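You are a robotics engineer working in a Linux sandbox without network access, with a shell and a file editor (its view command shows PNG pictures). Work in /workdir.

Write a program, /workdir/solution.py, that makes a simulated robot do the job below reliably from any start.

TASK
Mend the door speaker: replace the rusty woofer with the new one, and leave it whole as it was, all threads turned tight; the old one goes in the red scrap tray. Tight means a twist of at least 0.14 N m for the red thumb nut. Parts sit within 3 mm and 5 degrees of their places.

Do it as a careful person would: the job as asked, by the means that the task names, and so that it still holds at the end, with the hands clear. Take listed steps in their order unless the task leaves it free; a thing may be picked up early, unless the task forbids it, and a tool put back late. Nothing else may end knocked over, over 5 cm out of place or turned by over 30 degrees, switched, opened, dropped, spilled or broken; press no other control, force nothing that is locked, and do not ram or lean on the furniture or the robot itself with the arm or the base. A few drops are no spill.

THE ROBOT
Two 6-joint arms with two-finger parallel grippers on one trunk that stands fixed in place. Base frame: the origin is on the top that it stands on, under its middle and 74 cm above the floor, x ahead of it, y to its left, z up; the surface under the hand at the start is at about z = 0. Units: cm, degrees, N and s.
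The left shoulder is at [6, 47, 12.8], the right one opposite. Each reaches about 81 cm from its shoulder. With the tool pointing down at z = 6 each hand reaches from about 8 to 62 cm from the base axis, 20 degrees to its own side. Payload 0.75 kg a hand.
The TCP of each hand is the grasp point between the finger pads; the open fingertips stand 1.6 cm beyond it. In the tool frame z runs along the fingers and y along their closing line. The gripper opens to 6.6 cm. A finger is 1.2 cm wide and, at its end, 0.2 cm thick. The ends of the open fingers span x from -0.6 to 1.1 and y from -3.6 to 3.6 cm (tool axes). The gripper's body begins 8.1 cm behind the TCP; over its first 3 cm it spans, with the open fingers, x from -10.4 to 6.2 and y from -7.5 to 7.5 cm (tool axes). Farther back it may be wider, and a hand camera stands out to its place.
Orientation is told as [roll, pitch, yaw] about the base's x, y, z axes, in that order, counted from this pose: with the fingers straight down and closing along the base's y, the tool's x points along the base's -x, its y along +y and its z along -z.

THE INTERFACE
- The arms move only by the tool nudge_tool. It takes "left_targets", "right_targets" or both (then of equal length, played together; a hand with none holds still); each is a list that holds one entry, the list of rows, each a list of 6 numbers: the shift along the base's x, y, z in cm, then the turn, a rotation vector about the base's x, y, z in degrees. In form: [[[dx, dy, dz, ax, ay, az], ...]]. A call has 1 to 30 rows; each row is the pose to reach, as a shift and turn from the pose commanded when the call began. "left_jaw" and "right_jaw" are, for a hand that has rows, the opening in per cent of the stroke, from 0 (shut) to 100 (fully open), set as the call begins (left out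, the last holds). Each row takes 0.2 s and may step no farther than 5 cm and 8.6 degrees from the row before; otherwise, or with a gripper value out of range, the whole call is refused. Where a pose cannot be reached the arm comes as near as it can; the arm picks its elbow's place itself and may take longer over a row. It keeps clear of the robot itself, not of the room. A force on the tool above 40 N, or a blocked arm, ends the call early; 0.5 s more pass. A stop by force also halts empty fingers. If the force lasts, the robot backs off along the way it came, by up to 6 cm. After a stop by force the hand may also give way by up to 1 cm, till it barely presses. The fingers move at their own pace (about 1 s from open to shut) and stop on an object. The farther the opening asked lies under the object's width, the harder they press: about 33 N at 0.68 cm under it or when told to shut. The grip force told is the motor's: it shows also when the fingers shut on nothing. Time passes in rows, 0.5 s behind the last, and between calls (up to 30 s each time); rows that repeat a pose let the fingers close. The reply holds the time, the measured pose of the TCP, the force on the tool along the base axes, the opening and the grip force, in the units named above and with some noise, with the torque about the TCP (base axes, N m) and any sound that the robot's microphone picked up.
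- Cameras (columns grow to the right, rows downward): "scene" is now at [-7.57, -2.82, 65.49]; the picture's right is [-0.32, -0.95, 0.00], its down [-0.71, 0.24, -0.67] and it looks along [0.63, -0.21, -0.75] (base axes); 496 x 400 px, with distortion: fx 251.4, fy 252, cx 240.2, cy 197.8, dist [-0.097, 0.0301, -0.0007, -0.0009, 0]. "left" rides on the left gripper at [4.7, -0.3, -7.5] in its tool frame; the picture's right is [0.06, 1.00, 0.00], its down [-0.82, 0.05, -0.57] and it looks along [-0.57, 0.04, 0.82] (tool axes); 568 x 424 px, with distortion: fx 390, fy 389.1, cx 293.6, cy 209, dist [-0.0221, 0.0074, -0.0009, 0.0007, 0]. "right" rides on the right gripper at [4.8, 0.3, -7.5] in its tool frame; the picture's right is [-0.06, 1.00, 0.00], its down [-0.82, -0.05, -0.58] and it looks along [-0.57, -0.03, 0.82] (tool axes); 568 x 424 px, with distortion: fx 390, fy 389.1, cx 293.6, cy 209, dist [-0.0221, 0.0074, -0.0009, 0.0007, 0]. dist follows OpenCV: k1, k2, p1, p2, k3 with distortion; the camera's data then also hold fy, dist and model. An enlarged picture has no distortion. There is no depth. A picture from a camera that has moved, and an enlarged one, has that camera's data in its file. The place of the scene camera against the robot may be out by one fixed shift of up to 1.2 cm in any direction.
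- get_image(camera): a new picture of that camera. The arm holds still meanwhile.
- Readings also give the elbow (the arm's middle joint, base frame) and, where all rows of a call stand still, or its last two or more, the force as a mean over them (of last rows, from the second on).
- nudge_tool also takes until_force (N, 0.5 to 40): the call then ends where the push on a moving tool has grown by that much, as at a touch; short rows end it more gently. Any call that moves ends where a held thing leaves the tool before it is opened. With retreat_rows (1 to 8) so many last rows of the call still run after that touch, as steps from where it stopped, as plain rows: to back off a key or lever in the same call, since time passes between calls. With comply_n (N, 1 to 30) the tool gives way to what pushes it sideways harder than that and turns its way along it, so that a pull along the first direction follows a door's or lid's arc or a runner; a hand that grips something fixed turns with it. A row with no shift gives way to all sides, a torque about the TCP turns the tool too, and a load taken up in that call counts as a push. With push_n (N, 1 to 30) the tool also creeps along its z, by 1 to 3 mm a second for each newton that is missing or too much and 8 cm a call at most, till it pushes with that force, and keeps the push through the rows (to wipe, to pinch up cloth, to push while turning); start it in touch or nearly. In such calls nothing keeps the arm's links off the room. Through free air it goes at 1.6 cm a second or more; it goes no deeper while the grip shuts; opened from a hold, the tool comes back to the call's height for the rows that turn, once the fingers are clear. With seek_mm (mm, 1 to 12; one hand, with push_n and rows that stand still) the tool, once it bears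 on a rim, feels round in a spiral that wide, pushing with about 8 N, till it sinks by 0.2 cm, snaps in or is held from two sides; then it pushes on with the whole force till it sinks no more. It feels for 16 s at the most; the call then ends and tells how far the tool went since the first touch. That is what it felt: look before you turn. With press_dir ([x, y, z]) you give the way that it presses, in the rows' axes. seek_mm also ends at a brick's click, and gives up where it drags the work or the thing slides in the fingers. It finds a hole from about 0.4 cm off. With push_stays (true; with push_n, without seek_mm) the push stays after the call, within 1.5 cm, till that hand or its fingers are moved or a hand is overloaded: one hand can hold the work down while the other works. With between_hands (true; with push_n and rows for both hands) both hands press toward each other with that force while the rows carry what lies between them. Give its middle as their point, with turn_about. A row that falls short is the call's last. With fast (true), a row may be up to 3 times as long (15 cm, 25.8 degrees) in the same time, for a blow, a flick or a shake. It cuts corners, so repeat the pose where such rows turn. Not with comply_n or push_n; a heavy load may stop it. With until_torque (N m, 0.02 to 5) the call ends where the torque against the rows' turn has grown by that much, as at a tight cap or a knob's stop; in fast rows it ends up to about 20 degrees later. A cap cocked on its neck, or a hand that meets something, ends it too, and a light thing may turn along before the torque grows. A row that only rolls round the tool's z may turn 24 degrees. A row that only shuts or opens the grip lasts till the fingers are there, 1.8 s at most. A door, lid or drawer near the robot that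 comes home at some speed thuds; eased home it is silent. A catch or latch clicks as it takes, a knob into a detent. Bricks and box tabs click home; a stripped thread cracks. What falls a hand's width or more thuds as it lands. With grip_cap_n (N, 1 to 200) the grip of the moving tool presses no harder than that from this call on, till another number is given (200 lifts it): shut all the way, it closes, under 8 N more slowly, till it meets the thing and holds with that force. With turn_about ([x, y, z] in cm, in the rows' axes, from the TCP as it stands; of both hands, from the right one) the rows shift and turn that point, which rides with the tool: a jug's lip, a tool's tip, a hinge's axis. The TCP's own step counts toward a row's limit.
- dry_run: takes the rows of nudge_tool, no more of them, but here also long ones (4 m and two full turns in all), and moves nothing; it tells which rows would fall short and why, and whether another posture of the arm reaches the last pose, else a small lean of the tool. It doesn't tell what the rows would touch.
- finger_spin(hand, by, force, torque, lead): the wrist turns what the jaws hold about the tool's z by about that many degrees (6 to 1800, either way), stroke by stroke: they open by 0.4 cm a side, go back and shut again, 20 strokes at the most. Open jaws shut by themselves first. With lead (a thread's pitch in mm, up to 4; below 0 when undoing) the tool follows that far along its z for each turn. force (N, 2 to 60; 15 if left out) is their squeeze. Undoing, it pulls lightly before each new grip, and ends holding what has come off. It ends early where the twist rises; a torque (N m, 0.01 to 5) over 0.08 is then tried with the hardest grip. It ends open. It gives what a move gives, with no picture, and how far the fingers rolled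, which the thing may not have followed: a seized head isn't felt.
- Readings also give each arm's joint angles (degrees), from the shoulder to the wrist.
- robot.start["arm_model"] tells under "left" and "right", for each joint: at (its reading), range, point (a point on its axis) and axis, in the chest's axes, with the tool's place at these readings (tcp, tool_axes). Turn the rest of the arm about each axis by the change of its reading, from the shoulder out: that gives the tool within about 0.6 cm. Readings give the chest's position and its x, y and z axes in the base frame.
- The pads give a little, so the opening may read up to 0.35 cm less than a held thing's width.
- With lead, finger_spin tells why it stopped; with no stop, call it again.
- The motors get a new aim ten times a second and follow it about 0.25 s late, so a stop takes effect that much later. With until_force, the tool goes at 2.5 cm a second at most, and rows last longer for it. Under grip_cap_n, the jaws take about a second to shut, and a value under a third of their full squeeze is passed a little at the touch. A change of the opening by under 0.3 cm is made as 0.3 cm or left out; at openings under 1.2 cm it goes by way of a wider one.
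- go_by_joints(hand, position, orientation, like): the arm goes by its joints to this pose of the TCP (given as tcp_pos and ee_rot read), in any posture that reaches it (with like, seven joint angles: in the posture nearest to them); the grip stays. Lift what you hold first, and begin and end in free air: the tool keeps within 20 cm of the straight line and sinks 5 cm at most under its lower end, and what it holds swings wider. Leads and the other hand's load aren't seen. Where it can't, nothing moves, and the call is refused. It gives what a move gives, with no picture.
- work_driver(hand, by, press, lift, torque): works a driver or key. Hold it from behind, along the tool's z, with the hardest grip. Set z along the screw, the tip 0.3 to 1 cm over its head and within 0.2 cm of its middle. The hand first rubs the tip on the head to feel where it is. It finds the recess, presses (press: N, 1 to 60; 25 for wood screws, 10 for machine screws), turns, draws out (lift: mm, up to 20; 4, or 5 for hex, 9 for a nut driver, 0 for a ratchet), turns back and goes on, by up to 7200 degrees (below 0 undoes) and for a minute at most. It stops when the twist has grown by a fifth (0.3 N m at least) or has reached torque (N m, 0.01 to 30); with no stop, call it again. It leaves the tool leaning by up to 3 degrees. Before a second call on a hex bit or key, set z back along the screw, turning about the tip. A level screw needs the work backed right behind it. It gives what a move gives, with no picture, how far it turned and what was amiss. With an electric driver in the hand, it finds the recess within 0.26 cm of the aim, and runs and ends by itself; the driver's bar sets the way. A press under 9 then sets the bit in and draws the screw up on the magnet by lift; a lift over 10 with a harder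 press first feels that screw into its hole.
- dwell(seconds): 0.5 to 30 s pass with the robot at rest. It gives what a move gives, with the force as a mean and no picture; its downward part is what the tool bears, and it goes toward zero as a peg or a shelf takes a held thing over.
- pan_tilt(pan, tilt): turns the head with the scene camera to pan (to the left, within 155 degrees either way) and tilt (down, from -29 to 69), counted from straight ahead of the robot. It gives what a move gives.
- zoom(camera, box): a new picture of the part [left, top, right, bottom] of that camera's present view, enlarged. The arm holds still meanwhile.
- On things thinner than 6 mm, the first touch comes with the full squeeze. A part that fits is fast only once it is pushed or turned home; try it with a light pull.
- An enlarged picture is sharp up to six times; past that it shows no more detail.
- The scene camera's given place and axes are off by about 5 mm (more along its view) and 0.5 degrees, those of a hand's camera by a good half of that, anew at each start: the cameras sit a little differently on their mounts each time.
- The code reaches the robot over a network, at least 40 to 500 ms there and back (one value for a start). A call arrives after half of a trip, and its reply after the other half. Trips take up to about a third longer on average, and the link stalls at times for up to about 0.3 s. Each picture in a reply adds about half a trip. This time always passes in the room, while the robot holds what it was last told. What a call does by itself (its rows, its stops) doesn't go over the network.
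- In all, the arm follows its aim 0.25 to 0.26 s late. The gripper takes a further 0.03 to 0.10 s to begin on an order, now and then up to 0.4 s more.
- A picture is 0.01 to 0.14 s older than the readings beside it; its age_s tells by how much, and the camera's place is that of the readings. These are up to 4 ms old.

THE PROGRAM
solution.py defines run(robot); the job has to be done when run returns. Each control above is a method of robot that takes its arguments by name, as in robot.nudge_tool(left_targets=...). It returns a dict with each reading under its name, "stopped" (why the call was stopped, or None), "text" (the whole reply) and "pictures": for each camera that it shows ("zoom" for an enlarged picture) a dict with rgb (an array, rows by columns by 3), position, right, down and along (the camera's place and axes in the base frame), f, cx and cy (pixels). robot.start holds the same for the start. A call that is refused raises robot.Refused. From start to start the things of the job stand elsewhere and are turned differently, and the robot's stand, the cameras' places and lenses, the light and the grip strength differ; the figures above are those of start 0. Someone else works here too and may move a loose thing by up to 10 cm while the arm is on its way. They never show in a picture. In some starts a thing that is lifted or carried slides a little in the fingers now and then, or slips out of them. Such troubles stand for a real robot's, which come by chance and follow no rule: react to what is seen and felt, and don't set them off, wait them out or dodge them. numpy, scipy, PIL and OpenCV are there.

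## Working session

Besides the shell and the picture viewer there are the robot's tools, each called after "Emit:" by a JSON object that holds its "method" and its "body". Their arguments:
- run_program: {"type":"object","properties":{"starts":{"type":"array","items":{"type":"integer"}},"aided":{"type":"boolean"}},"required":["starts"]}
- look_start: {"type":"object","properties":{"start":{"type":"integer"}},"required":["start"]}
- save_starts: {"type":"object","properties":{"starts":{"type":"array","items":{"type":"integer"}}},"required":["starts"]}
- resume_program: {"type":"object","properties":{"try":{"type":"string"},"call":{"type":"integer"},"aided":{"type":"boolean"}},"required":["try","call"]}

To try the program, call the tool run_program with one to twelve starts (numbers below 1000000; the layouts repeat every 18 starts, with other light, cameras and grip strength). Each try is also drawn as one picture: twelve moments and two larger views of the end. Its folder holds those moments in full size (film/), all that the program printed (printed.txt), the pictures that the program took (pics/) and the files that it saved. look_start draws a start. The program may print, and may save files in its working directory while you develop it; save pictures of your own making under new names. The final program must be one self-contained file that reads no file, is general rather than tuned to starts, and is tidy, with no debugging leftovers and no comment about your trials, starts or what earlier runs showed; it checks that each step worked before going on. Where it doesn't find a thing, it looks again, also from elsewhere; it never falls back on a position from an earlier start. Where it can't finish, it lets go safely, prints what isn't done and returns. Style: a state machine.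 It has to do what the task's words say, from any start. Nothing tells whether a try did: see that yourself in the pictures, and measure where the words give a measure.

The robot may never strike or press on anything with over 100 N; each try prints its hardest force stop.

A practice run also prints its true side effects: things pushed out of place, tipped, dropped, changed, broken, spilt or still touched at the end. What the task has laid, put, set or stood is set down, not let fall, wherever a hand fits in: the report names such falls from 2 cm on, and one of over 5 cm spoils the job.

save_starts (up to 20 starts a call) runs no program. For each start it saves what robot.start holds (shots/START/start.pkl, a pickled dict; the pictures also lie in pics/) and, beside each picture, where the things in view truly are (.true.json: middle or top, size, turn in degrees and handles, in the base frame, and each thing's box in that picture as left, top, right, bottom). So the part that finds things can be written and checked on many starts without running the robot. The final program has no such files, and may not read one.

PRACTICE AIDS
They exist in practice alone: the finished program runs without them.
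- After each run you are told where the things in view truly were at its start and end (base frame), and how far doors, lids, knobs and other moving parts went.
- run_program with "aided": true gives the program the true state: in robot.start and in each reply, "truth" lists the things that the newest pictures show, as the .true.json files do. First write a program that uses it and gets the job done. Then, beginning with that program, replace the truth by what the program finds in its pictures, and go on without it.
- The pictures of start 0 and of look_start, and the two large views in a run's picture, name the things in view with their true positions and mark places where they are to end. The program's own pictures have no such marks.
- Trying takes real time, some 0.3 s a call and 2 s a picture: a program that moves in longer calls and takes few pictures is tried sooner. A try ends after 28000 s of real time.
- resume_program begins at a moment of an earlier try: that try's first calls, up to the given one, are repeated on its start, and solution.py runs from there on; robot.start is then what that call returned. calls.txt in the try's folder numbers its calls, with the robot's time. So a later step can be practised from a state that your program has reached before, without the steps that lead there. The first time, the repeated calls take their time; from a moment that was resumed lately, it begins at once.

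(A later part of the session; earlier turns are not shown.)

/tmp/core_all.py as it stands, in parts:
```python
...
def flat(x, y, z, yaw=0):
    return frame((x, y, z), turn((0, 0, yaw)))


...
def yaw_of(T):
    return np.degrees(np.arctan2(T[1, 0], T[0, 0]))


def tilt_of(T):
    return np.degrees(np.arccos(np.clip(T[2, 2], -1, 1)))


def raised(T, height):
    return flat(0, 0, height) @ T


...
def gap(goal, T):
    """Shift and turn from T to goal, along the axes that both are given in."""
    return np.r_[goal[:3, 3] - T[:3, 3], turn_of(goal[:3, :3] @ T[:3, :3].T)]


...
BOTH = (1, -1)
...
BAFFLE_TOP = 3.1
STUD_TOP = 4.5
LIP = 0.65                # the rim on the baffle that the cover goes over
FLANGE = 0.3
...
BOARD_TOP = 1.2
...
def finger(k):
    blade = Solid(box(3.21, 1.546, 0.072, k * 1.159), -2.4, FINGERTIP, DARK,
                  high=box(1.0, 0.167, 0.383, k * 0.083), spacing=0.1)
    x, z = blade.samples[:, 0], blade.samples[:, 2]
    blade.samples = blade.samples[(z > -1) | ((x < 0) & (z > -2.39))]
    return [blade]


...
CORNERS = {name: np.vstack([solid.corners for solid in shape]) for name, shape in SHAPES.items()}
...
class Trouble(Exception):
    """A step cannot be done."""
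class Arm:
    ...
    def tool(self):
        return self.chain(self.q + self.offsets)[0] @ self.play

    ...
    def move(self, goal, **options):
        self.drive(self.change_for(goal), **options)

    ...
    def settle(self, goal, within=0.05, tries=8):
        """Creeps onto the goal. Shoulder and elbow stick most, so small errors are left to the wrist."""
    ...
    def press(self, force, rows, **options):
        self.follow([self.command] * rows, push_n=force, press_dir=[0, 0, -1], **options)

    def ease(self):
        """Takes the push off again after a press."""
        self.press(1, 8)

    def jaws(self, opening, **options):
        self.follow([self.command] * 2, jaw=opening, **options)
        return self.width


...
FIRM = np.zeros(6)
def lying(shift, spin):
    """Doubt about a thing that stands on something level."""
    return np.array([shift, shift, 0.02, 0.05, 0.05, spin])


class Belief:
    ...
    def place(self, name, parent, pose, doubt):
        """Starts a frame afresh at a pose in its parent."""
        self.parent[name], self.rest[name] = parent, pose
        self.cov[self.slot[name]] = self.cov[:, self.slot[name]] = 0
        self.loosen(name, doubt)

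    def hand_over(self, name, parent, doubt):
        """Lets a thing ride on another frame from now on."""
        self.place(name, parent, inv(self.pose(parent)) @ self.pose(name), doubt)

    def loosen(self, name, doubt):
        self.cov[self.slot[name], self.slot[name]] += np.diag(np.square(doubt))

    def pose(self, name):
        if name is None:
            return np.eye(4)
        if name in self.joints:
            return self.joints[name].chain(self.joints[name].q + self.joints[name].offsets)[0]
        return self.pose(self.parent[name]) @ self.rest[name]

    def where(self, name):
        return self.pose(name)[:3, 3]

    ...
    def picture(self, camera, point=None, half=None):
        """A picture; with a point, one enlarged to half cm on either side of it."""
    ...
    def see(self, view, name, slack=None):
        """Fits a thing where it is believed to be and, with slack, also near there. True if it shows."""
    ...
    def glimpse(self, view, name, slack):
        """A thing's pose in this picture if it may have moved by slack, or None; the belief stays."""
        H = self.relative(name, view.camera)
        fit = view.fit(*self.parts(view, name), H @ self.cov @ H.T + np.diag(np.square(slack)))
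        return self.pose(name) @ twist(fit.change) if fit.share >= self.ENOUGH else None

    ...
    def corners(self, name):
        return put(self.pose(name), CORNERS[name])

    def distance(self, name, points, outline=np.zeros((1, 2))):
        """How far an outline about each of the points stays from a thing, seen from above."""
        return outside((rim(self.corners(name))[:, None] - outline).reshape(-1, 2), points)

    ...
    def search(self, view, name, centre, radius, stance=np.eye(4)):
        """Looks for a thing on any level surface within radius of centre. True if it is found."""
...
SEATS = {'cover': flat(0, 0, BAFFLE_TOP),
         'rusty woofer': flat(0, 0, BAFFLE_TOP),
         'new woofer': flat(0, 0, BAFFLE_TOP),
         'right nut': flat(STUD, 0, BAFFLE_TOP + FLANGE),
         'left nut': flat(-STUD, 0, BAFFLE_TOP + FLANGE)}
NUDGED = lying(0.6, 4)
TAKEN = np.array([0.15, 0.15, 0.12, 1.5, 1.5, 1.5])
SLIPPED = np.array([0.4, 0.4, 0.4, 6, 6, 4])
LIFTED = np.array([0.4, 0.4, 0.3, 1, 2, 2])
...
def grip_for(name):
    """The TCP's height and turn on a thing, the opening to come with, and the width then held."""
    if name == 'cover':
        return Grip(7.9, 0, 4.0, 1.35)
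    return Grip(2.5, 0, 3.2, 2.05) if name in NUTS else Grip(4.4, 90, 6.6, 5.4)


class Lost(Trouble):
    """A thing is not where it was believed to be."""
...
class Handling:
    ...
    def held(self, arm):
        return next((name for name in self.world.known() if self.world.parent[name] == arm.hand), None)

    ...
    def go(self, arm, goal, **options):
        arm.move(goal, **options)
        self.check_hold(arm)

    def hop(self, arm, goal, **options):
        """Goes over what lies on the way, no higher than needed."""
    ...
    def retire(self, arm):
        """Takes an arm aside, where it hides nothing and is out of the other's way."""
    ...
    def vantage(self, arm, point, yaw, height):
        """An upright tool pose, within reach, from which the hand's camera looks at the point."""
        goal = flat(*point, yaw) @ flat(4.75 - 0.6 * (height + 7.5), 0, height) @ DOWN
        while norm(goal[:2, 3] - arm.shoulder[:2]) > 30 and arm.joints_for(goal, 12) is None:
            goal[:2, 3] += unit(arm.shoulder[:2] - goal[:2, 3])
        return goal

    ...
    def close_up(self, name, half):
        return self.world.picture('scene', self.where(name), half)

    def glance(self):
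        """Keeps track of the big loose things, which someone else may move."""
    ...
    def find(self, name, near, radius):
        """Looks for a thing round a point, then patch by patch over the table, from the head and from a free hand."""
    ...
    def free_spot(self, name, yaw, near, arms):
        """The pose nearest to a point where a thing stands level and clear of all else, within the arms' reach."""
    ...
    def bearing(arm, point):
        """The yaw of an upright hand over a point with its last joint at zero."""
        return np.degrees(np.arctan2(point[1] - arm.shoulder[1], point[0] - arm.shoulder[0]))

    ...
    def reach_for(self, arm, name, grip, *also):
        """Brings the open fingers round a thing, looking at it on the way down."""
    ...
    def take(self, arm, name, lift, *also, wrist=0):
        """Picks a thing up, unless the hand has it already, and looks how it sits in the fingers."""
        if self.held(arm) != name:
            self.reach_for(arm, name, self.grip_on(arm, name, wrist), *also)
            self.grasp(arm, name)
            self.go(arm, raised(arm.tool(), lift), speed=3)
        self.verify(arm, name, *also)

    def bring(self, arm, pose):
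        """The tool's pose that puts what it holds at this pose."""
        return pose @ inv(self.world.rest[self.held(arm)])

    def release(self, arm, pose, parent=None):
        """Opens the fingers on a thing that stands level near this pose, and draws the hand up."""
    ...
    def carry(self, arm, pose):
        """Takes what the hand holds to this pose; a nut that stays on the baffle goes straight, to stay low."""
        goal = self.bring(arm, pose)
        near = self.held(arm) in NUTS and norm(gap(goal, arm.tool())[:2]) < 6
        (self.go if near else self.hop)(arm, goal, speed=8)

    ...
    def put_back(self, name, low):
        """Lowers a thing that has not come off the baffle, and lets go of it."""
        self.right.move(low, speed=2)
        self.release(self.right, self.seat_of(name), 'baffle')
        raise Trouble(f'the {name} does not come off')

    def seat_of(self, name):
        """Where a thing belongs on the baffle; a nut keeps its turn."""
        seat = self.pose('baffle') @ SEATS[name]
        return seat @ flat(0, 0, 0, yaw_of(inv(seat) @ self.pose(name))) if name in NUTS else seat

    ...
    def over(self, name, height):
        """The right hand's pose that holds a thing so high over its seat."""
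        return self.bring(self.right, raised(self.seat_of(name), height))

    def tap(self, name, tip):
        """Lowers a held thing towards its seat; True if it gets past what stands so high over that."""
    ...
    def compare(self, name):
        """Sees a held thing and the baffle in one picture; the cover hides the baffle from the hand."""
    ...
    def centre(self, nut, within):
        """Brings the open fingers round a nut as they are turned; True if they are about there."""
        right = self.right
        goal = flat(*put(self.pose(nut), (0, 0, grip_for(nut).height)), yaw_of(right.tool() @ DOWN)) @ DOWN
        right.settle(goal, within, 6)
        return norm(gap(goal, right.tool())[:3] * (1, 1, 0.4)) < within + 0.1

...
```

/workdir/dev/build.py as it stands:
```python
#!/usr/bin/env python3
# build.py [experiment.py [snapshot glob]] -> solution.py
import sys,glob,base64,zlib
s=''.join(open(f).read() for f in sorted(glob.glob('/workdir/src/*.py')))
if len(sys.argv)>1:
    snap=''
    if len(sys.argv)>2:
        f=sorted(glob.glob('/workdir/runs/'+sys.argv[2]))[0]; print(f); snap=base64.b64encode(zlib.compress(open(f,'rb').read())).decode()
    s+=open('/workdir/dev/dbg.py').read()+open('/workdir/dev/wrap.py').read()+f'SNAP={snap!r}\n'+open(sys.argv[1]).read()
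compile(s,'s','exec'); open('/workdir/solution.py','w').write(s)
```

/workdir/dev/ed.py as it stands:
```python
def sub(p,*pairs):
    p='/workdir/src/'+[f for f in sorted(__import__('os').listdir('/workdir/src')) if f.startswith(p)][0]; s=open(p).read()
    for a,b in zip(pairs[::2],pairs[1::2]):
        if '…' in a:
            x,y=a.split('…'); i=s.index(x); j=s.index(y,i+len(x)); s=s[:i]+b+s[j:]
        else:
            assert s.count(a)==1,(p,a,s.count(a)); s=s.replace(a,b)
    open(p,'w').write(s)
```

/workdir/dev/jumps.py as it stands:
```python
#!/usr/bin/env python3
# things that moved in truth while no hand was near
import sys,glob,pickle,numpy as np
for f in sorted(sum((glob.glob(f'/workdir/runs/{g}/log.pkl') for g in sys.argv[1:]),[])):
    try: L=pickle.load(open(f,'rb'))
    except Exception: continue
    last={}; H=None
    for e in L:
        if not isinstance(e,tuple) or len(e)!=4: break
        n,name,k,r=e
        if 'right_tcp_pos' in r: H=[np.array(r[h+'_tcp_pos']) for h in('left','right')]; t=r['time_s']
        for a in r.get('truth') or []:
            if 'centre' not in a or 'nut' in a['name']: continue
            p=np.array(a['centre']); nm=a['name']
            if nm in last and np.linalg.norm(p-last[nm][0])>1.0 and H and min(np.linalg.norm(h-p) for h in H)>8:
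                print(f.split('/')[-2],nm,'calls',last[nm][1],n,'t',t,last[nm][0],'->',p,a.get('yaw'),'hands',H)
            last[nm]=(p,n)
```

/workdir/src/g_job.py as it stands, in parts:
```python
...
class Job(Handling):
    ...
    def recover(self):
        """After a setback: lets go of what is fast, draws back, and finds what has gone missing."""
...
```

```bash
cd /workdir && cat dev/wrap.py dev/dbg.py dev/lg.sh dev/s3.py dev/s4.py dev/shares.py dev/slides.py; ls runs | tail -30; df -h /workdir | tail -1
```

```text
# ================= development wrapper =================
import pickle, base64, zlib, time, traceback, os
def P(*a): print(*a,file=open('out.txt','a'))
class Tap:
    def __init__(s,robot,n=0): s.r=robot; s.start=robot.start; s.Refused=robot.Refused; s.n=n; s.log=[]; s.truth=None; s.t=robot.start.get('time_s')
    def __getattr__(s,name):
        def f(**k):
            try: r=getattr(s.r,name)(**k)
            except Exception as e: P('REFUSED',name,e); raise
            s.n+=1; s.t=r.get('time_s',s.t); s.log.append((s.n,name,k,{a:b for a,b in r.items() if a!='pictures'}))
            if r.get('truth'): s.truth=r['truth']
            if name not in('get_image','zoom'):
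                h=k.get('hand') or ('left' if 'left_targets' in k else 'right'); rows=k.get(h+'_targets')
                o={a:b for a,b in k.items() if 'targets' not in a}
                if rows: o={'rows':len(rows[0]),'to':np.round(rows[0][-1],2).tolist(),**o}
                P(f' {s.n} t{s.t} {name[:6]} {h[0]}',o,'p',r[h+'_tcp_pos'],r[h+'_ee_rot'],'F',r[h+'_wrist_force'],'Tz',r[h+'_wrist_torque'][2],'w',r[h+'_grip_width'],r[h+'_finger_force'],r['stopped'] or '')
                extra=[l for l in r['text'].split('\n') if l and not l.startswith(('left_','right_','time_s','chest','head pan'))]
                extra=[l for l in extra if 'joints allow' not in l and not l.startswith('truth')]
                if extra: P('     >',' | '.join(extra)[:700])
            return r
        return f
VIEWS=[]; TAP=[None]
_see=Belief.see; _fit=View.fit; _pic=Belief.picture; FITS=[]
def fit_(s,*a): f=_fit(s,*a); FITS.append(f); return f
def flush(b):
    if VIEWS and VIEWS[-1]['im'] is not None:
        v=VIEWS[-1]; os.makedirs('ov',exist_ok=True); cv2.imwrite(f"ov/{v['n']:03d}_{v['cam']}.jpg",v['im'][...,::-1],[1,88]); v['im']=None
def pic_(s,camera,*a,**k):
    flush(s); v=_pic(s,camera,*a,**k)
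    VIEWS.append(dict(n=TAP[0].n,cam=camera,png=cv2.imencode('.png',v.rgb.astype(np.uint8))[1],told=v.told,aim=v.aim,focal=v.focal,centre=v.centre,dist=v.distortion,seen=[],
        arms={h:(a.q.copy(),a.read.copy(),a.width) for h,a in s.arms.items()},truth=TAP[0].truth,
        im=cv2.resize(v.rgb.astype(np.uint8),None,fx=1.5,fy=1.5,interpolation=cv2.INTER_CUBIC)))
    return v
def see_(s,view,name,*a,**k):
    del FITS[:]; ok=_see(s,view,name,*a,**k); T=s.pose(name); v=VIEWS[-1]
    mine,others=s.parts(view,name)
    if v['im'] is not None: mark(v['im'],view,*view.edges(mine,others),1.5)
    v['seen'].append((name,ok,{n:inv(s.pose(view.camera)@view.aim)@s.pose(n) for n in s.known()+[a.hand for a in s.arms.values()]},s.family(name) if name in SHAPES else []))
    rel=s.rest[name]; rel=gap(rel,DOWN) if s.parent[name] and 'hand' in s.parent[name] else gap(rel,np.eye(4))
    P(f'   see {TAP[0].n} {view.camera} {name}: {"ok" if ok else "NO"}',' '.join(f'{f.hits}/{f.seen} d{f.change}' for f in FITS),'->',s.parent[name] or '',rel)
    return ok
DRIVES=[]; _drive=Arm.drive
def drive_(s,change,*a,**k):
    q,lead=s.q.copy(),0; goal=s.chain(q+change)[0]; ok=_drive(s,change,*a,**k)
    DRIVES.append((TAP[0].n,s.side,q,change,lead,s.q.copy(),0,k)); P('       miss',gap(s.chain(s.q)[0],goal),'dq',change,'e',s.q-q-change); return ok
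Arm.drive=drive_
View.fit=fit_; Belief.see=see_; Belief.picture=pic_
def snap(job,tag):
    t=job.robot; objs=[job,job.left,job.right,job.world]; 
    for o in objs: o.robot=None
    d=[{k:v for k,v in o.__dict__.items() if k not in('left','right','world','arms','joints','reply','view','pose','where')} for o in objs]
    os.makedirs('snap',exist_ok=True); pickle.dump((t.n,tag,d),open(f'snap/{t.n:03d}_{tag}.pkl','wb'))
    for o in objs: o.robot=t
    P(f'=== {tag} call {t.n} t {t.t} offsets',job.right.offsets,job.left.offsets)
def restore(tap):
    n,tag,d=pickle.loads(zlib.decompress(base64.b64decode(SNAP))); tap.n=n
    objs=[object.__new__(c) for c in (Job,Arm,Arm,Belief)]
    for o,e in zip(objs,d): o.__dict__.update(e); o.robot=tap
    job,job.left,job.right,job.world=objs; w=job.world
    w.arms={'left':job.left,'right':job.right}; w.joints={h+' joints':a for h,a in w.arms.items()}; job.pose=w.pose; job.where=w.where
    for o,k,v in ((job,'tight',set()),(job,'missing',None),(job.left,'heard',''),(job.right,'heard','')): o.__dict__.setdefault(k,v)
    tag=tag.replace(' ','_')
    for a in w.arms.values():
        if not hasattr(a,'command'): a.rebase(); a.command=a.chain(a.q+a.lead)[0]
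    return job,tag
def run(robot):
    tap=TAP[0]=Tap(robot); t0=time.time(); job=None
    try:
        job,state=restore(tap) if SNAP else (Job(tap),'survey')
        experiment(job,state)
    except Exception: P(traceback.format_exc()); print(traceback.format_exc()[-600:])
    finally:
        if job: flush(job.world); snap(job,'end')
        pickle.dump(tap.log,open('log.pkl','wb')); pickle.dump(DRIVES,open('drives.pkl','wb')); pickle.dump(VIEWS,open('views.pkl','wb')); P('real',time.time()-t0,'cpu',time.process_time())
class Until(BaseException): pass
UNTIL=[None]
def staged(name,f):
    def g(s):
        if name==UNTIL[0]: raise Until
        if name!='decide': snap(s,name)
        try: return f(s)
        except Exception as e: P('SETBACK',name,repr(e),'call',s.robot.n); raise
    return g
for _n in [n for n in vars(Job) if not n.startswith('_') and n not in('work','ledge')]: setattr(Job,_n,staged(_n,getattr(Job,_n)))
def states(job,state,until=None):
    UNTIL[0]=until
    try: job.work(state)
    except Until: pass
    UNTIL[0]=None
_search=Belief.search
def search_(s,view,name,*a,**k):
    ok=_search(s,view,name,*a,**k); P('SEARCH',TAP[0].n,view.camera,name,ok,gap(s.pose(name),np.eye(4)) if ok else ''); return ok
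Belief.search=search_
def tell(job,tag):
    t={a['name']:a for a in job.robot.truth or []}
    P('TRUTH',tag,[(n[-12:],a['centre'],a['yaw'],a.get('tilt')) for n,a in t.items() if 'centre' in a and 'yaw' in a and 'board' not in n and 'leaf' not in n and 'shorts' not in n])
# appended to the core in development: drawing
def overlay(view,mine,others,scale=1.5):
    pts,n,st=view.edges(mine,others)
    im=cv2.resize(view.rgb.astype(np.uint8),None,fx=scale,fy=scale,interpolation=cv2.INTER_CUBIC)
    return mark(im,view,pts,n,st,scale)
def mark(im,view,pts,n,st,scale):
    if len(pts):
        off,good=view.seek(pts,n,st,3); ok=((good>0)&(abs(off)<1.2)).any(1)
        for p,o in zip(view.pixel(pts),ok): cv2.circle(im,tuple(np.round(((p+0.5)*scale-0.5)*16).astype(int)),12,(0,255,0) if o else (0,200,255),-1,cv2.LINE_AA,4)
    return im
def overlay_all(b,view,names,scale=1.5):
    im=cv2.resize(view.rgb.astype(np.uint8),None,fx=scale,fy=scale,interpolation=cv2.INTER_CUBIC)
    for n in names: mark(im,view,*view.edges(*b.parts(view,n)),scale)
    return im
def sheet(ims,cols,w=760,path='/tmp/m.png'):
    from PIL import Image
    h=int(w*424/568); ims=[cv2.resize(i,(w,h),interpolation=cv2.INTER_AREA) for i in ims]
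    ims+=[ims[0]*0]*(-len(ims)%cols)
    Image.fromarray(np.vstack([np.hstack(ims[i:i+cols]) for i in range(0,len(ims),cols)])).save(path)
np.set_printoptions(precision=2,suppress=True,linewidth=200)
#!/bin/bash
# lg.sh RUNGLOB [extra regex]
for d in /workdir/runs/$1; do echo "## $(basename $d)"; grep -E "^(GAINED|REL|LABEL|===|Trace|[A-Za-z_.]*(Error|Lost|Trouble|Refused)|REFUSED|SEARCH|SETBACK|     >|real${2:+|$2})|: NO" $d/out.txt | sed 's/offsets.*//; s/ d\[[^]]*\]//g; s/  */ /g' | cut -c1-${W:-170}; done
import sys; sys.path.insert(0,'/workdir/dev')
from h1 import *
class Fake:
    def __init__(s,n): s.start=pickle.load(open(f'/workdir/shots/{n}/start.pkl','rb'))
def job_from(path,n=0):
    _,tag,d=pickle.load(open(path,'rb')); objs=[object.__new__(c) for c in (Job,Arm,Arm,Belief)]
    for o,e in zip(objs,d): o.__dict__.update(e); o.robot=None
    job,job.left,job.right,job.world=objs; w=job.world
    w.arms={'left':job.left,'right':job.right}; w.joints={h+' joints':a for h,a in w.arms.items()}; job.pose=w.pose; job.where=w.where
    return job
def vw(v):
    view=mk(v); view.aim=v['aim']; return view
if __name__=='__main__':
    job=job_from(glob.glob('/workdir/runs/023_start0/snap/*end*')[0]); w=job.world; view=vw(views('023_start0')[5])
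    _f=View.fit
    def f(s,*a):
        r=_f(s,*a); print(gap(w.pose('new woofer'),np.eye(4)),r.change,r.hits,r.seen); return r
    View.fit=f
    _s=View.sweep; S=[]
    def sw(s,*a): r=_s(s,*a); S.append(r); return r
    View.sweep=sw
    print(w.search(view,'new woofer',w.pose('board')[:3,3],40)); print(np.max(S,1))
import sys,json,time; sys.path.insert(0,'/workdir/dev')
from s3 import *
_l=Belief.likely; L=[]
def lk(s,*a): r=_l(s,*a); L.append(r); return r
Belief.likely=lk
for n in map(int,sys.argv[1:]):
    rb=Fake(n); job=Job(rb); w=job.world; view=View('scene',rb.start['pictures']['scene']); view.aim=np.eye(4)
    tr={a['name']:a for a in json.load(open(f'/workdir/shots/{n}/pics/000_scene.true.json'))['things']}
    out=[]; t0=time.time()
    for name,key,c,rad in (('board','green work board',(33,-10),22),('baffle','speaker baffle',None,40),('tray','red scrap tray',None,40),('new woofer','new woofer',None,40)):
        if name=='baffle': w.place('baffle',None,w.pose('board'),FIRM); w.place('cover','baffle',SEATS['cover'],FIRM)
        del L[:]; ok=w.search(view,name,c or w.pose('board')[:3,3],rad)
        if key not in tr: out.append(f'{name} notruth {ok}'); continue
        t=np.array(tr[key]['centre'][:2]); rank=[i for i,p in enumerate(L[0]) if norm(p[1][:2]-t)<3.5]
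        fine=[(l[0][0],norm(l[0][1][:2]-t)<3.5) for l in L[1:]]
        e=(w.pose(name)[:2,3]-t).round(1) if ok else None; dy=round((yaw_of(w.pose(name))-tr[key]['yaw']+45)%90-45) if ok else None
        out.append(f"{name[:5]} {e} {dy} r{rank[:1]} {max([s for s,k in fine if k]+[0]):.2f}/{max([s for s,k in fine if not k]+[0]):.2f}")
        if not ok and name=='board': break
    print(n,' | '.join(out),round(time.time()-t0))
#!/usr/bin/env python3
# match shares by state, camera and thing
import sys,glob,re,numpy as np,collections
D=collections.defaultdict(list)
for f in sorted(sum((glob.glob(f'/workdir/runs/{g}/out.txt') for g in sys.argv[1:]),[])):
    state=''
    for l in open(f):
        if l.startswith('==='): state=l.split()[1]
        m=re.match(r'\s*see (\d+) (\w+) ([a-z ]+): (ok|NO)',l)
        if m and m[3]!='board':
            fr=[(int(a),int(b)) for a,b in re.findall(r'(\d+)/(\d+)',l)]
            if max(b for a,b in fr)>0: D[state,m[2],m[3].replace('right nut','nut').replace('left nut','nut'),'held' if re.search(r'-> \w+ hand',l) else ''].append((max(a/max(b,1) for a,b in fr),fr[0][1]))
for k,v in D.items():
    v=np.array(v)
    if v[:,0].min()<0.72: print(k,len(v),np.percentile(v[:,0],[0,5,50]).round(2),'pts',np.percentile(v[:,1],[0,50]))
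#!/usr/bin/env python3
# changes of a held thing's believed pose in the hand, per run
import sys,glob,re,numpy as np
for f in sorted(sum((glob.glob(f'/workdir/runs/{g}/out.txt') for g in sys.argv[1:]),[])):
    out=[]; state=''; last={}
    for l in open(f):
        if l.startswith('==='): state=l.split()[1]
        if l.startswith('SETBACK'): out.append('!'+l.split()[1]+':'+re.sub(r'.*\(.(.*?).\).*',r'\1',l.strip())[:60])
        m=re.match(r'\s*see (\d+) \w+ ([a-z ]+): ok .*-> (\w+) hand \[([^]]*)\]',l)
        if m:
            z=float(m[4].split()[2]); nom={'cover':7.9,'nut':2.5,'woofer':4.4}[m[2].split()[-1]]
            ref=last.get(m[2],nom)
            if abs(z-ref)>0.27: out.append(f'{state}@{m[1]} {m[2]} {z-ref:+.2f}')
            last={m[2]:z}
        elif re.match(r'\s*see \d+ \w+ ([a-z ]+): ok',l): last.pop(re.match(r'\s*see \d+ \w+ ([a-z ]+): ok',l)[1],None)
    print(f.split('/')[-2],'; '.join(out))
025_start0
026_start7
027_start7
028_start1
028_start2
028_start3
029_start10
029_start11
029_start12
029_start13
029_start14
029_start15
029_start2
029_start4
029_start5
029_start6
029_start8
029_start9
030_start16
030_start17
030_start18
030_start19
030_start20
030_start21
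030_start22
030_start23
030_start24
030_start25
030_start26
030_start27
/dev/vda        252G  3.4G   78G   5% /
```

```bash
cd /workdir && W=170 dev/lg.sh '030_start22*' | tail -70
```

```text
SEARCH 9 scene tray True [ 32.8 -39.77 1.2 0. -0.01 -179.37]
SEARCH 11 scene new woofer True [ 28.45 11.52 1.2 -0. -0. -99.21]
SEARCH 15 scene new woofer True [ 28.57 11.63 1.19 -0.01 -0. -99.18]
=== calibrate call 15 t 4.4 
 see 25 right new woofer: NO 0/0 -> [ 28.9 12.2 1.2 -0.02 -0. -98.99]
=== fetch call 35 t 63.7 
=== uncover call 58 t 94.0 
 > heard: pop
GAINED 1.2
=== park_cover call 87 t 150.0 
 see 93 right board: NO 0/0 0/0 -> [ 30.91 -14.37 -0.01 0.03 -0. -89.24]
SEARCH 103 scene tray False 
=== undo call 103 t 169.2 
GAINED 1.26
=== park_nut call 162 t 282.4 
=== undo call 172 t 293.5 
GAINED 1.25
=== park_nut call 232 t 416.8 
=== scrap call 242 t 428.0 
GAINED 1.94
=== seat call 271 t 472.6 
LABEL False
REL tap True new woofer [ 0.1 0. 0.6 -0.88 -1.22 0.09] [([28.5, -15.1, 7.2], -89.0, 1), ([28.5, -15.1, 3.5], -89.0, 0)]
=== start_nut call 301 t 522.5 
REL tap True right nut [ 0.12 -0.05 0.46 -0.54 -1.17 -0.01] [([28.5, -21.9, 6.3], 7.0, 0), ([28.5, -15.1, 3.5], -90.0, 0)]
=== tighten call 321 t 552.3 
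REL bear 0.07 right nut [ 0. 0. 0.06 -0. 0. 0. ] [([28.1, -22.1, 5.9], -161.0, 0), ([28.3, -15.3, 3.5], -91.0, 0)]
REL tight True right nut [ 0. 0. 0.02 -0. 0. 0. ] [([28.2, -22.1, 5.8], -16.0, 0), ([28.3, -15.3, 3.5], -91.0, 0)]
=== start_nut call 379 t 647.2 
REL tap True left nut [ 0.09 -0.06 0.45 -0.05 -0.47 -0. ] [([28.3, -8.6, 6.3], 9.0, 0), ([28.3, -15.4, 3.5], -91.0, 0)]
=== tighten call 404 t 690.3 
REL bear 0.07 left nut [ 0. 0. 0.06 -0. 0. 0. ] [([28.2, -8.6, 5.9], -153.0, 0), ([28.2, -15.4, 3.5], -90.0, 0)]
REL tight True left nut [ 0. 0. 0.02 -0. 0. 0. ] [([28.3, -8.6, 5.9], -7.0, 0), ([28.2, -15.4, 3.5], -90.0, 0)]
=== close call 460 t 783.0 
REL tap False cover [ 0.09 -0.11 0.6 -0.21 -0.22 -0.2 ] [([28.1, -15.4, 8.6], -91.0, 0), ([28.2, -15.4, 3.5], -90.0, 0)]
REL tap True cover [-0.05 0.02 0.16 -0.16 -0.33 0.06] [([28.2, -15.3, 8.2], -90.0, 0), ([28.2, -15.4, 3.5], -90.0, 0)]
 > heard: snap
 see 499 right cover: NO 21/52 31/58 -> right hand [ 0.14 -0.01 7.87 -0.89 0.12 -179.91]
SETBACK close Lost('the cover is not where it was') call 499
=== recover call 499 t 834.2 
 see 501 right cover: NO 31/57 31/57 -> right hand [ 0.14 -0.01 7.87 -0.89 0.12 -179.91]
SETBACK recover Lost('the cover is not where it was') call 501
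=== recover call 501 t 836.1 
 see 503 right cover: NO 31/57 31/57 -> right hand [ 0.14 -0.01 7.87 -0.89 0.12 -179.91]
SETBACK recover Lost('the cover is not where it was') call 503
=== recover call 503 t 838.1 
=== close call 506 t 840.0 
REL tap True cover [-0.02 -0.01 0.08 -0.16 -0.34 -0.15] [([28.3, -15.4, 8.1], -90.0, 0), ([28.3, -15.4, 3.5], -90.0, 0)]
 see 524 right cover: NO 29/58 34/57 -> right hand [ -0. -0.06 7.85 0.61 0.83 -179.64]
SETBACK close Lost('the cover is not where it was') call 524
=== recover call 524 t 858.0 
=== close call 527 t 860.0 
REL tap True cover [ 0.04 -0.16 0.18 -0.44 -0.88 0.49] [([28.3, -15.5, 8.2], -89.0, 1), ([28.2, -15.5, 3.6], -89.0, 1)]
SETBACK close Trouble('the cover does not snap home') call 551
=== recover call 551 t 885.8 
=== close call 556 t 895.9 
REL tap True cover [ 0.02 -0.2 0.1 -0.79 -0.45 -0.06] [([28.4, -15.8, 8.2], -88.0, 1), ([28.3, -15.8, 3.6], -88.0, 1)]
SETBACK close Trouble('the cover does not snap home') call 590
=== recover call 590 t 937.1 
=== close call 595 t 947.2 
REL tap True cover [ 0.48 -0.24 0.14 -1.05 -1.41 0.08] [([28.6, -16.4, 8.2], -89.0, 1), ([28.6, -16.4, 3.6], -89.0, 1)]
 see 621 right cover: NO 32/59 34/59 -> right hand [ -0.22 -0.11 7.79 2.35 1.61 -179.67]
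SETBACK close Lost('the cover is not where it was') call 621
=== give_up call 621 t 980.2 
 > stops so far: 1, the hardest at 53 N | stopped in row 9 (right hand): the force on the tool passed its limit at 53 N (the readings are from after the stop); the comman
 > stops so far: 1, the hardest at 53 N
 > stops so far: 1, the hardest at 53 N
 > stops so far: 1, the hardest at 53 N
=== end call 629 t 997.3 
real 1450.3297283649445 cpu 55.123329422
```

```bash
cd /workdir && grep -l "stopped in row" runs/029*/out.txt runs/030*/out.txt | while read f; do echo $f; grep -o "stopped in row[^(]*([a-z ]*): [^(;]*" $f | sed 's/row [0-9]*//' | cut -c1-90| sort | uniq -c; done | head -40; grep -h "REL tight True" runs/029*/out.txt runs/030*/out.txt | awk '{print $9}' | sort | uniq -c | head -20; python3 dev/jumps.py '030_start24' '030_start17'
```

```text
runs/029_start13/out.txt
      2 stopped in  (right hand): the torque grew by the amount asked
runs/029_start9/out.txt
      2 stopped in  (right hand): the torque grew by the amount asked
runs/030_start17/out.txt
      2 stopped in  (right hand): the torque grew by the amount asked
runs/030_start20/out.txt
      2 stopped in  (right hand): the torque grew by the amount asked
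runs/030_start22/out.txt
      2 stopped in  (right hand): the force on the tool passed its limit at 53 N 
runs/030_start24/out.txt
      2 stopped in  (right hand): the torque grew by the amount asked
runs/030_start25/out.txt
      2 stopped in  (right hand): the torque grew by the amount asked
runs/030_start26/out.txt
      3 stopped in  (left hand): the held thing left the tool
runs/030_start27/out.txt
      2 stopped in  (right hand): the torque grew by the amount asked
      6 -0.
     13 0.
     13 0.01
     16 0.02
030_start17 new woofer calls 35 36 t 68.7 [37.2  8.1  3.6] -> [30.6 11.3  3.6] 112.0 hands [array([36.92,  7.41, 10.57]), array([ 26.86, -43.01,  29.22])]
030_start24 grey splash cover calls 261 262 t 453.2 [ 13.5 -22.4   3.8] -> [ 12.8 -17.2   3.8] -90.0 hands [array([26.89, 41.34, 28.53]), array([19.52, -7.71, 11.2 ])]
```

```bash
cd /workdir && rm -rf src_030 && cp -r src src_030 && cat > /tmp/e1.py <<'EOF'
import sys; sys.path.insert(0,'/workdir/dev')
from ed import sub
sub('e',
"def likely(self, view, name, centre, radius, spacing, yaws, stance, count):","def likely(self, view, name, centre, radius, spacing, yaws, count):",
"flat(*centre[:2], BOARD_TOP, yaw) @ stance, FIRM)","flat(*centre[:2], BOARD_TOP, yaw), FIRM)",
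"    def search(self, view, name, centre, radius, stance=np.eye(4)):…        for _, spot, yaw in sorted",
'''    def search(self, view, name, centre, radius, askew=FIRM):
        """Looks for a thing within radius of centre, on any level surface or so much askew. True if it is found."""
        before = self.parent.get(name), self.rest.get(name), self.cov.copy()
        size = SIZES[name]
        spacing = np.clip(min(size / 7, radius / 8), 0.4, 2.5)
        yaws = np.linspace(-90, 90, int(np.pi * size / spacing), endpoint=False) if size > 2 else np.zeros(1)
        yaws += yaw_of(self.pose(name)) if name in self.rest else -90
        places = [self.likely(view, name, spot, 1.25 * spacing, spacing / 2.5, yaws, 1)[0]
                  for _, spot, _ in self.likely(view, name, centre, radius, spacing, yaws, 12)]
        doubt, found = lying(spacing, 90 / len(yaws) if size > 2 else 0) + askew, []
''',
"self.place(name, None, flat(*spot, yaw) @ stance, doubt)","self.place(name, None, flat(*spot, yaw), doubt)")
sub('b',"FINGERS = {k: finger(k) for k in BOTH}","SIZES = {name: np.abs(corners[:, :2]).max() for name, corners in CORNERS.items()}\nFINGERS = {k: finger(k) for k in BOTH}")
sub('f',
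"TIGHT = 0.24 ","FALLEN = np.array([0.5, 0.5, 1.2, 9, 9, 4])\nPATCHES = np.array([(x, y, 0) for x in (14, 28, 42) for y in range(-42, 29, 14)])\nTIGHT = 0.24 ",
"    def look(self, arm, *names):…    def glance(self):",
'''    def close_up(self, name, margin=5):
        return self.world.picture('scene', self.where(name), SIZES[name] + margin)

    def look(self, arm, name, *also):
        """True if a thing shows to the hand's camera or, as the hand may shade what it holds, to the head's."""
        world, load = self.world, self.held(arm)
        self.view = world.picture(arm.side)
        shows = [world.see(self.view, thing, SLIPPED if thing == load else NUDGED) for thing in (name, *also)]
        return shows[0] or name == load and world.see(self.close_up(name), name)

    def verify(self, arm, name, *also):
        if not self.look(arm, name, *also):
            raise Lost(name)

''',
"near = self.close_up(name, 26)","near = self.close_up(name, 16)",
"    def find(self, name, near, radius):…    def free_spot",
'''    def find(self, name, near, radius, stances=(FIRM,)):
        """Looks for a thing round a point, then patch by patch over the table, from the head and from a hand."""
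        world, patches = self.world, sorted(PATCHES, key=lambda patch: norm(patch - near))
        for spot, reach in ((near, radius), *((patch, 10) for patch in patches)):
            view = world.picture('scene', spot, reach + SIZES[name])
            if any(world.search(view, name, spot, reach, askew) for askew in stances):
                return
            self.clear()
            arm = self.right if spot[1] < 5 else self.left
            self.hop(arm, self.vantage(arm, (*spot[:2], 2), self.bearing(arm, spot), 22))
            view = world.picture(arm.side)
            found = any(world.search(view, name, spot, 10, askew) for askew in stances)
            self.retire(arm)
            if found:
                return
        raise Trouble(f'the {name} is not to be seen')

    def lodge(self, name):
        """Lets the cover ride on the baffle again if it lies on its seat, and the rusty woofer on the tray."""
        world = self.world
        if name == 'cover' and norm(gap(self.pose(name), self.seat_of(name))[:3]) < 1.2:
            world.hand_over(name, 'baffle', TAKEN)
        elif name == 'rusty woofer' and world.distance('tray', world.corners(name)).max() < 0:
            world.hand_over(name, 'tray', TAKEN)

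''',
"    def reach_for(self, arm, name, grip, *also):…    def grasp",
'''    def reach_for(self, arm, name, grip, *also):
        """Brings the open fingers round a thing, looking at it on the way down."""
        def above(height):
            return raised(self.pose(name) @ grip, height * self.pose(name)[:3, 2])

        self.hop(arm, above(5), jaw=grip_for(name).opening)
        for height, lower in ((5, 2.65), (2.65, 0.25)):
            self.verify(arm, self.world.parent[name] or name, *also)
            if norm(gap(above(height), arm.tool())[:2]) > 0.35:
                arm.settle(above(height), 0.2, 3)
            arm.move(above(lower), speed=5)
        arm.settle(above(0), 0.08)

    def pinch(self, arm, name):
        grip = grip_for(name)
        if abs(arm.jaws(0) - grip.width) > 0.4:
            arm.jaws(grip.opening)
            self.go(arm, raised(arm.tool(), 5))
            raise Lost(self.world.parent[name] or name)

'''.replace("raised(self.pose(name) @ grip, height * self.pose(name)[:3, 2])","self.pose(name) @ raised(grip, height)"),
"    def gained(self, name, view):…    def put_back",
'''    def unload(self, arm):
        """Stands down what a hand holds: on its seat if it is there, as it may be fast, else on a free spot."""
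        name = self.held(arm)
        spot = self.seat_of(name)
        if norm(gap(spot, self.pose(name))[:3] * (1, 1, 0.3)) > 1:
            spot = self.free_spot(name, yaw_of(self.pose(name)), self.where(name), (arm,))
            self.carry(arm, raised(spot, 1.3))
        self.go(arm, self.bring(arm, raised(spot, -0.2)), speed=2)
        self.release(arm, spot)
        self.lodge(name)

    def clear(self):
        """Empties both hands and takes them aside."""
        for arm in (self.right, self.left):
            if self.held(arm):
                self.unload(arm)
            self.retire(arm)

    def with_baffle(self, name):
        """A picture of a held thing and the baffle together; the cover hides that from the hand."""
        if name == 'cover':
            self.view = self.close_up('baffle')
            self.world.see(self.view, name)
        return self.view

    def gained(self, name):
        """How far a held thing shows above its seat, even if the baffle has come along with it."""
        if not self.look(self.right, name):
            return 0
        baffle = self.world.glimpse(self.with_baffle(name), 'baffle', LIFTED)
        return 0 if baffle is None else (inv(baffle @ SEATS[name]) @ self.pose(name))[2, 3]

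''',
"    def compare(self, name):…    def centre",
'''    def compare(self, name):
        self.verify(self.right, name)
        view = self.with_baffle(name)
        self.world.loosen('baffle', lying(0.05, 0.3))
        if not self.world.see(view, 'baffle', NUDGED):
            raise Lost('baffle')

    def lower_onto(self, name, tip, tries=12):
        """Lines a held thing up with its seat; True if it gets past the studs or lip, which stand so high over that."""
        self.carry(self.right, raised(self.seat_of(name), tip + 0.8))
        for _ in range(tries):
            self.go(self.right, self.over(name, tip + 0.5), speed=2)
            self.compare(name)
            if self.tap(name, tip):
                self.compare(name)
                if self.height(name) < tip - 0.3 and tilt_of(inv(self.seat_of(name)) @ self.pose(name)) < 3:
                    return True
        return False

''')
EOF
python3 /tmp/e1.py && grep -n "close_up(" src/*.py
```

```text
src/f_job.py:106:    def close_up(self, name, margin=5):
src/f_job.py:114:        return shows[0] or name == load and world.see(self.close_up(name), name)
src/f_job.py:125:                near = self.close_up(name, 16)
src/f_job.py:273:            self.view = self.close_up('baffle')
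src/g_job.py:14:        world.see(self.close_up('board', 44), 'board')
src/g_job.py:19:        world.see(self.close_up('baffle', 17), 'baffle', NUDGED)
src/g_job.py:20:        world.search(self.close_up('new woofer', 12), 'new woofer', self.where('new woofer'), 1.3)
src/g_job.py:105:        view = self.close_up('baffle', 17)
src/g_job.py:226:        if not world.see(self.close_up('baffle', 17), 'baffle', NUDGED):
src/g_job.py:228:        if not world.see(self.close_up('tray', 15), 'tray', NUDGED):
```

```bash
cd /workdir && cat > /tmp/e2.py <<'EOF'
import sys; sys.path.insert(0,'/workdir/dev')
from ed import sub
sub('f',"radius, stances=(FIRM,)):","radius, askew=FIRM):",
"""            view = world.picture('scene', spot, reach + SIZES[name])
            if any(world.search(view, name, spot, reach, askew) for askew in stances):
""","""            if world.search(world.picture('scene', spot, reach + SIZES[name]), name, spot, reach, askew):
""",
"""            view = world.picture(arm.side)
            found = any(world.search(view, name, spot, 10, askew) for askew in stances)
""","""            found = world.search(world.picture(arm.side), name, spot, 10, askew)
""",
"""        self.verify(arm, name, *also)

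    def bring""","""        self.glance()
        self.verify(arm, name, *also)

    def bring""")
sub('g',
"        self.retire(self.left)\n        self.retire(self.right)\n        if not world.search…        world.place('baffle', None",
"""        self.retire(self.left)
        self.retire(self.right)
        self.find('board', np.array([33, -10, 0]), 22)
        world.see(self.close_up('board', 9), 'board')
""",
"self.close_up('baffle', 17), 'baffle', NUDGED)\n        world.search(self.close_up('new woofer', 12),","self.close_up('baffle'), 'baffle', NUDGED)\n        world.search(self.close_up('new woofer'),",
"return 'inspect' if 'cover' in on else 'close'","return 'inspect' if self.snapped() else 'close'",
"        self.look(right, 'cover')\n…        self.retire(left)\n        return 'park_cover'",
"""        if self.gained('cover') < LIP:
            self.put_back('cover', low)
        world.see(self.view, 'baffle', NUDGED)
        right.heard = ''
""",
"self.gained(nut, world.picture('right'))","self.gained(nut)",
"self.gained(name, self.view)","self.gained(name)",
"        self.lower_onto(name, STUD_TOP - BAFFLE_TOP)\n",
"""        if not self.lower_onto(name, STUD_TOP - BAFFLE_TOP):
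            raise Trouble('the new woofer does not go over the studs')
""",
"        self.lower_onto(nut, STUD_TOP - BAFFLE_TOP - FLANGE)\n",
"""        if not self.lower_onto(nut, STUD_TOP - BAFFLE_TOP - FLANGE):
            raise Trouble(f'the {nut} does not go onto its stud')
""",
"    def close(self):…    def recover(self):",
'''    def snapped(self):
        return 'snap' in self.right.heard

    def close(self):
        """Sets the cover over the lip and presses it until it is heard to snap home."""
        right, name = self.right, 'cover'
        self.take(right, name, 1.5)
        try:
            for _ in range(4):
                self.lower_onto(name, LIP, 3)
                right.press(30, 12)
                right.ease()
                if self.snapped():
                    break
            else:
                raise Trouble('the cover does not snap home')
        except Trouble:
            if not self.snapped():
                raise
        self.release(right, self.seat_of(name), 'baffle')
        return 'decide'

    def inspect(self):
        """With both hands clear, sees the speaker with its cover on, and the tray with the rusty woofer in it."""
        self.clear()
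        for name in ('baffle', 'tray'):
            if not self.world.see(self.close_up(name), name, NUDGED):
                self.find(name, self.where(name), 11)
        return 'done'

''',
"            self.find(self.missing, self.where(self.missing), 12)\n",
"""            self.find(self.missing, self.where(self.missing), 12, FALLEN if self.missing in SEATS else FIRM)
            self.lodge(self.missing)
""",
"                name = self.held(arm)\n                if name:…            with suppress(Trouble, self.robot.Refused):\n                arm.jaws",
"""                if self.held(arm):
                    self.unload(arm)
""",
"'cover back on': mended and parent.get('cover') == 'baffle'}","'cover back on': mended and self.snapped()}")
EOF
python3 /tmp/e2.py && sed -i "s/not in('work','ledge')/not in('work','ledge','snapped')/" dev/wrap.py && python3 dev/build.py && sed -n 1,60p src/g_job.py && cat dev/h1.py | head -20
```

```text
# ---------------------------------------------------------------- the job

class Job(Handling):
    """The states. Each does one step, checks it and names the next."""

    def survey(self):
        world = self.world
        self.retire(self.left)
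        self.retire(self.right)
        self.find('board', np.array([33, -10, 0]), 22)
        world.see(self.close_up('board', 9), 'board')
        world.place('baffle', None, self.pose('board'), FIRM)
        world.place('cover', 'baffle', SEATS['cover'], FIRM)
        for name in ('baffle', 'tray', 'new woofer'):
            self.find(name, self.where('board'), 38)
        world.see(self.close_up('baffle'), 'baffle', NUDGED)
        world.search(self.close_up('new woofer'), 'new woofer', self.where('new woofer'), 1.3)
        for name in ('rusty woofer', *NUTS):
            world.place(name, 'baffle', SEATS[name], FIRM)
        return 'calibrate'

    def calibrate(self):
        """Learns from the fingers where each hand's camera sits, and from the speaker how each arm is off."""
        world = self.world
        for arm, shift, stops in ((self.right, 0, ((0, 24), (60, 20), (-60, 18))),
                                  (self.left, -8, ((-75, 24), (-30, 18)))):
            for opening in (3.6, 6.6):
                arm.jaws(opening)
                world.see(world.picture(arm.side), arm.hand)
            aligned = False
            for yaw, height in stops:
                self.hop(arm, self.vantage(arm, put(self.pose('baffle'), (shift, 0, 4)), yaw, height))
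                view = world.picture(arm.side)
                aligned = aligned or world.align(view)
                for name in ('baffle', 'board', 'new woofer') if aligned else ():
                    world.see(view, name)
            if not aligned:
                raise Trouble(f'the {arm.side} hand does not see the speaker')
            if arm is self.right:
                self.retire(arm)
        return 'decide'

    def decide(self):
        """Names the next step from what sits where."""
        world, held = self.world, self.held(self.right)
        self.glance()
        on = {name for name in SEATS if world.parent[name] == 'baffle'}
        if 'new woofer' in on:
            for nut in NUTS:
                if nut not in self.tight:
                    return 'tighten' if nut in on else 'start_nut'
            return 'inspect' if self.snapped() else 'close'
        if held in NUTS:
            return 'park_nut'
        if self.held(self.left) or not held and self.far('new woofer'):
            return 'fetch'
        if 'cover' in on:
            return 'uncover'
import sys,pickle; sys.path.insert(0,'/workdir/dev')
from core import *
def mk(v):
    p=dict(rgb=cv2.imdecode(v['png'],1),right=v['told'][:3,0],down=v['told'][:3,1],along=v['told'][:3,2],position=v['told'][:3,3],f=v['focal'][0],fy=v['focal'][1],cx=v['centre'][0],cy=v['centre'][1],dist=v['dist'])
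    return View(v['cam'],p)
def views(run): return {v['n']:v for v in pickle.load(open(f'/workdir/runs/{run}/views.pkl','rb'))}
if __name__=='__main__':
  ims=[]
  for run,ns in (('020_start0',(271,278,291)),('021_start0',(308,364,374))):
    V=views(run)
    for n in ns:
        v=V[n]; view=mk(v); T=v['seen'][-1][2]['right hand']; w=v['arms']['right'][2]
        im=(255*(view.rgb/255)**0.6).astype(np.uint8).copy()
        for k in BOTH:
            for s,c in zip(FINGER_HULLS[k],((255,255,0),(0,255,255),(255,0,255),(0,255,0))):
                P=put(T@flat(0,k*w/2,0),s.corners); m=len(P)//2
                pts=np.vstack([P[i]+np.linspace(0,1,200)[:,None]*(P[i+m]-P[i]) for i in range(m)]+[P[o+i]+np.linspace(0,1,200)[:,None]*(P[o+(i+1)%m]-P[o+i]) for i in range(m) for o in (0,m)]); pts=pts[pts[:,2]>0.5]
                u=view.pixel(pts).clip(-3000,3000).astype(np.int32); cv2.polylines(im,[cv2.convexHull(u)],True,c,1)
        ims.append(im)
  sheet(ims,3,600)
```

```bash
cd /workdir && cat > /tmp/e3.py <<'EOF'
import sys; sys.path.insert(0,'/workdir/dev')
from ed import sub
sub('g',"        right.heard = ''\n        self.retire(left)","        self.retire(left)",
"        self.tight.add(nut)\n","        self.tight.add(nut)\n        right.heard = ''\n")
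EOF
python3 /tmp/e3.py; grep -n -B4 -A14 "held thing left" runs/030_start26/out.txt | grep -v "miss" | cut -c1-260 | head -40
```

```text
74- 46 t76.9 nudge_ l {'rows': 5, 'to': [0.08, -0.11, 3.39, -1.93, -1.43, -0.13]} p [31.47, 10.73, 6.97] [-3.1, 0.7, -70.8] F [0.2, -1.8, -11.1] Tz 0.0 w 5.44 33.2 
76-   see 47 left new woofer: ok 169/200 d[-0.01  0.01  0.04  0.35 -0.    0.1 ] 170/200 d[-0.01  0.02  0.04  0.37 -0.    0.09] -> left hand [ 0.01 -0.    4.42  0.05  0.07 89.85]
77-   see 47 left board: NO 0/0 d[0. 0. 0. 0. 0. 0.] 0/0 d[0. 0. 0. 0. 0. 0.] ->  [ 35.75  -9.53  -0.01   0.02  -0.   -89.81]
78: 48 t79.9 nudge_ l {'rows': 6, 'to': [-0.9, -0.11, 4.68, -0.02, 0.24, 2.13]} p [30.9, 10.4, 12.46] [-2.9, -0.5, -68.7] F [2.8, -4.1, 2.4] Tz 0.01 w 0.0 24.3 stopped in row 6 (left hand): the held thing left the tool; the commanded pose is now the measured o
79:     > stopped in row 6 (left hand): the held thing left the tool; the commanded pose is now the measured one
80:SETBACK fetch Trouble('stopped in row 6 (left hand): the held thing left the tool; the commanded pose is now the measured one') call 48
81-=== recover call 48 t 79.9 offsets [-0.04 -0.32  0.21  1.5  -1.07  2.47] [ 1.48 -0.41  0.85 -2.78 -2.04  2.17]
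82- 49 t80.7 nudge_ l {'rows': 1, 'to': [0.0, 0.0, 0.0, 0.0, 0.0, 0.0]} p [30.9, 10.41, 12.44] [-2.9, -0.5, -68.7] F [3.3, -5.4, 3.1] Tz -0.04 w 0.0 24.4 
83- 50 t81.8 nudge_ l {'rows': 2, 'to': [0.0, 0.0, 0.0, 0.0, 0.0, 0.0], 'left_jaw': 18.18181818181818} p [30.92, 10.43, 12.44] [-2.7, -0.4, -68.7] F [-0.4, 2.5, -1.3] Tz 0.0 w 1.19 0.1 
84- 51 t84.0 nudge_ l {'rows': 8, 'to': [-0.08, 0.15, 5.05, -0.99, -0.78, -0.39]} p [30.85, 10.46, 16.22] [-2.9, -0.1, -68.8] F [0.4, -1.4, -5.6] Tz 0.02 w 1.19 0.1 
86- 52 t85.0 nudge_ l {'rows': 2, 'to': [-0.02, 0.02, 0.41, -0.01, -0.01, 0.14]} p [30.84, 10.5, 16.6] [-2.9, -0.2, -68.7] F [0.4, -0.2, -5.6] Tz -0.05 w 1.19 0.0 
88- 53 t90.2 nudge_ l {'rows': 23, 'to': [-4.55, 31.39, 11.14, 1.78, 3.17, 67.53]} p [26.5, 41.81, 29.17] [-2.3, 2.1, -1.5] F [2.6, -1.5, -3.8] Tz 0.02 w 1.19 0.1 
90-   see 55 scene new woofer: ok 312/324 d[-0.18 -0.15  0.03 -0.   -0.03  2.87] ->  [  31.16   10.27    1.19   -0.01   -0.01 -159.96]
91-SEARCH 55 scene new woofer True [  31.16   10.27    1.19   -0.01   -0.01 -159.96]
92-=== fetch call 56 t 90.2 offsets [-0.04 -0.32  0.22  1.5  -1.07  2.48] [ 1.48 -0.4   0.84 -2.78 -2.04  2.16]
93- 57 t98.4 nudge_ l {'rows': 24, 'to': [5.06, -31.71, -18.68, -0.51, -0.59, -68.69], 'left_jaw': 99.99999999999999} p [31.21, 10.58, 10.65] [-2.9, 1.1, -69.6] F [-4.4, 8.2, 0.1] Tz 0.03 w 6.6 0.1 
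```

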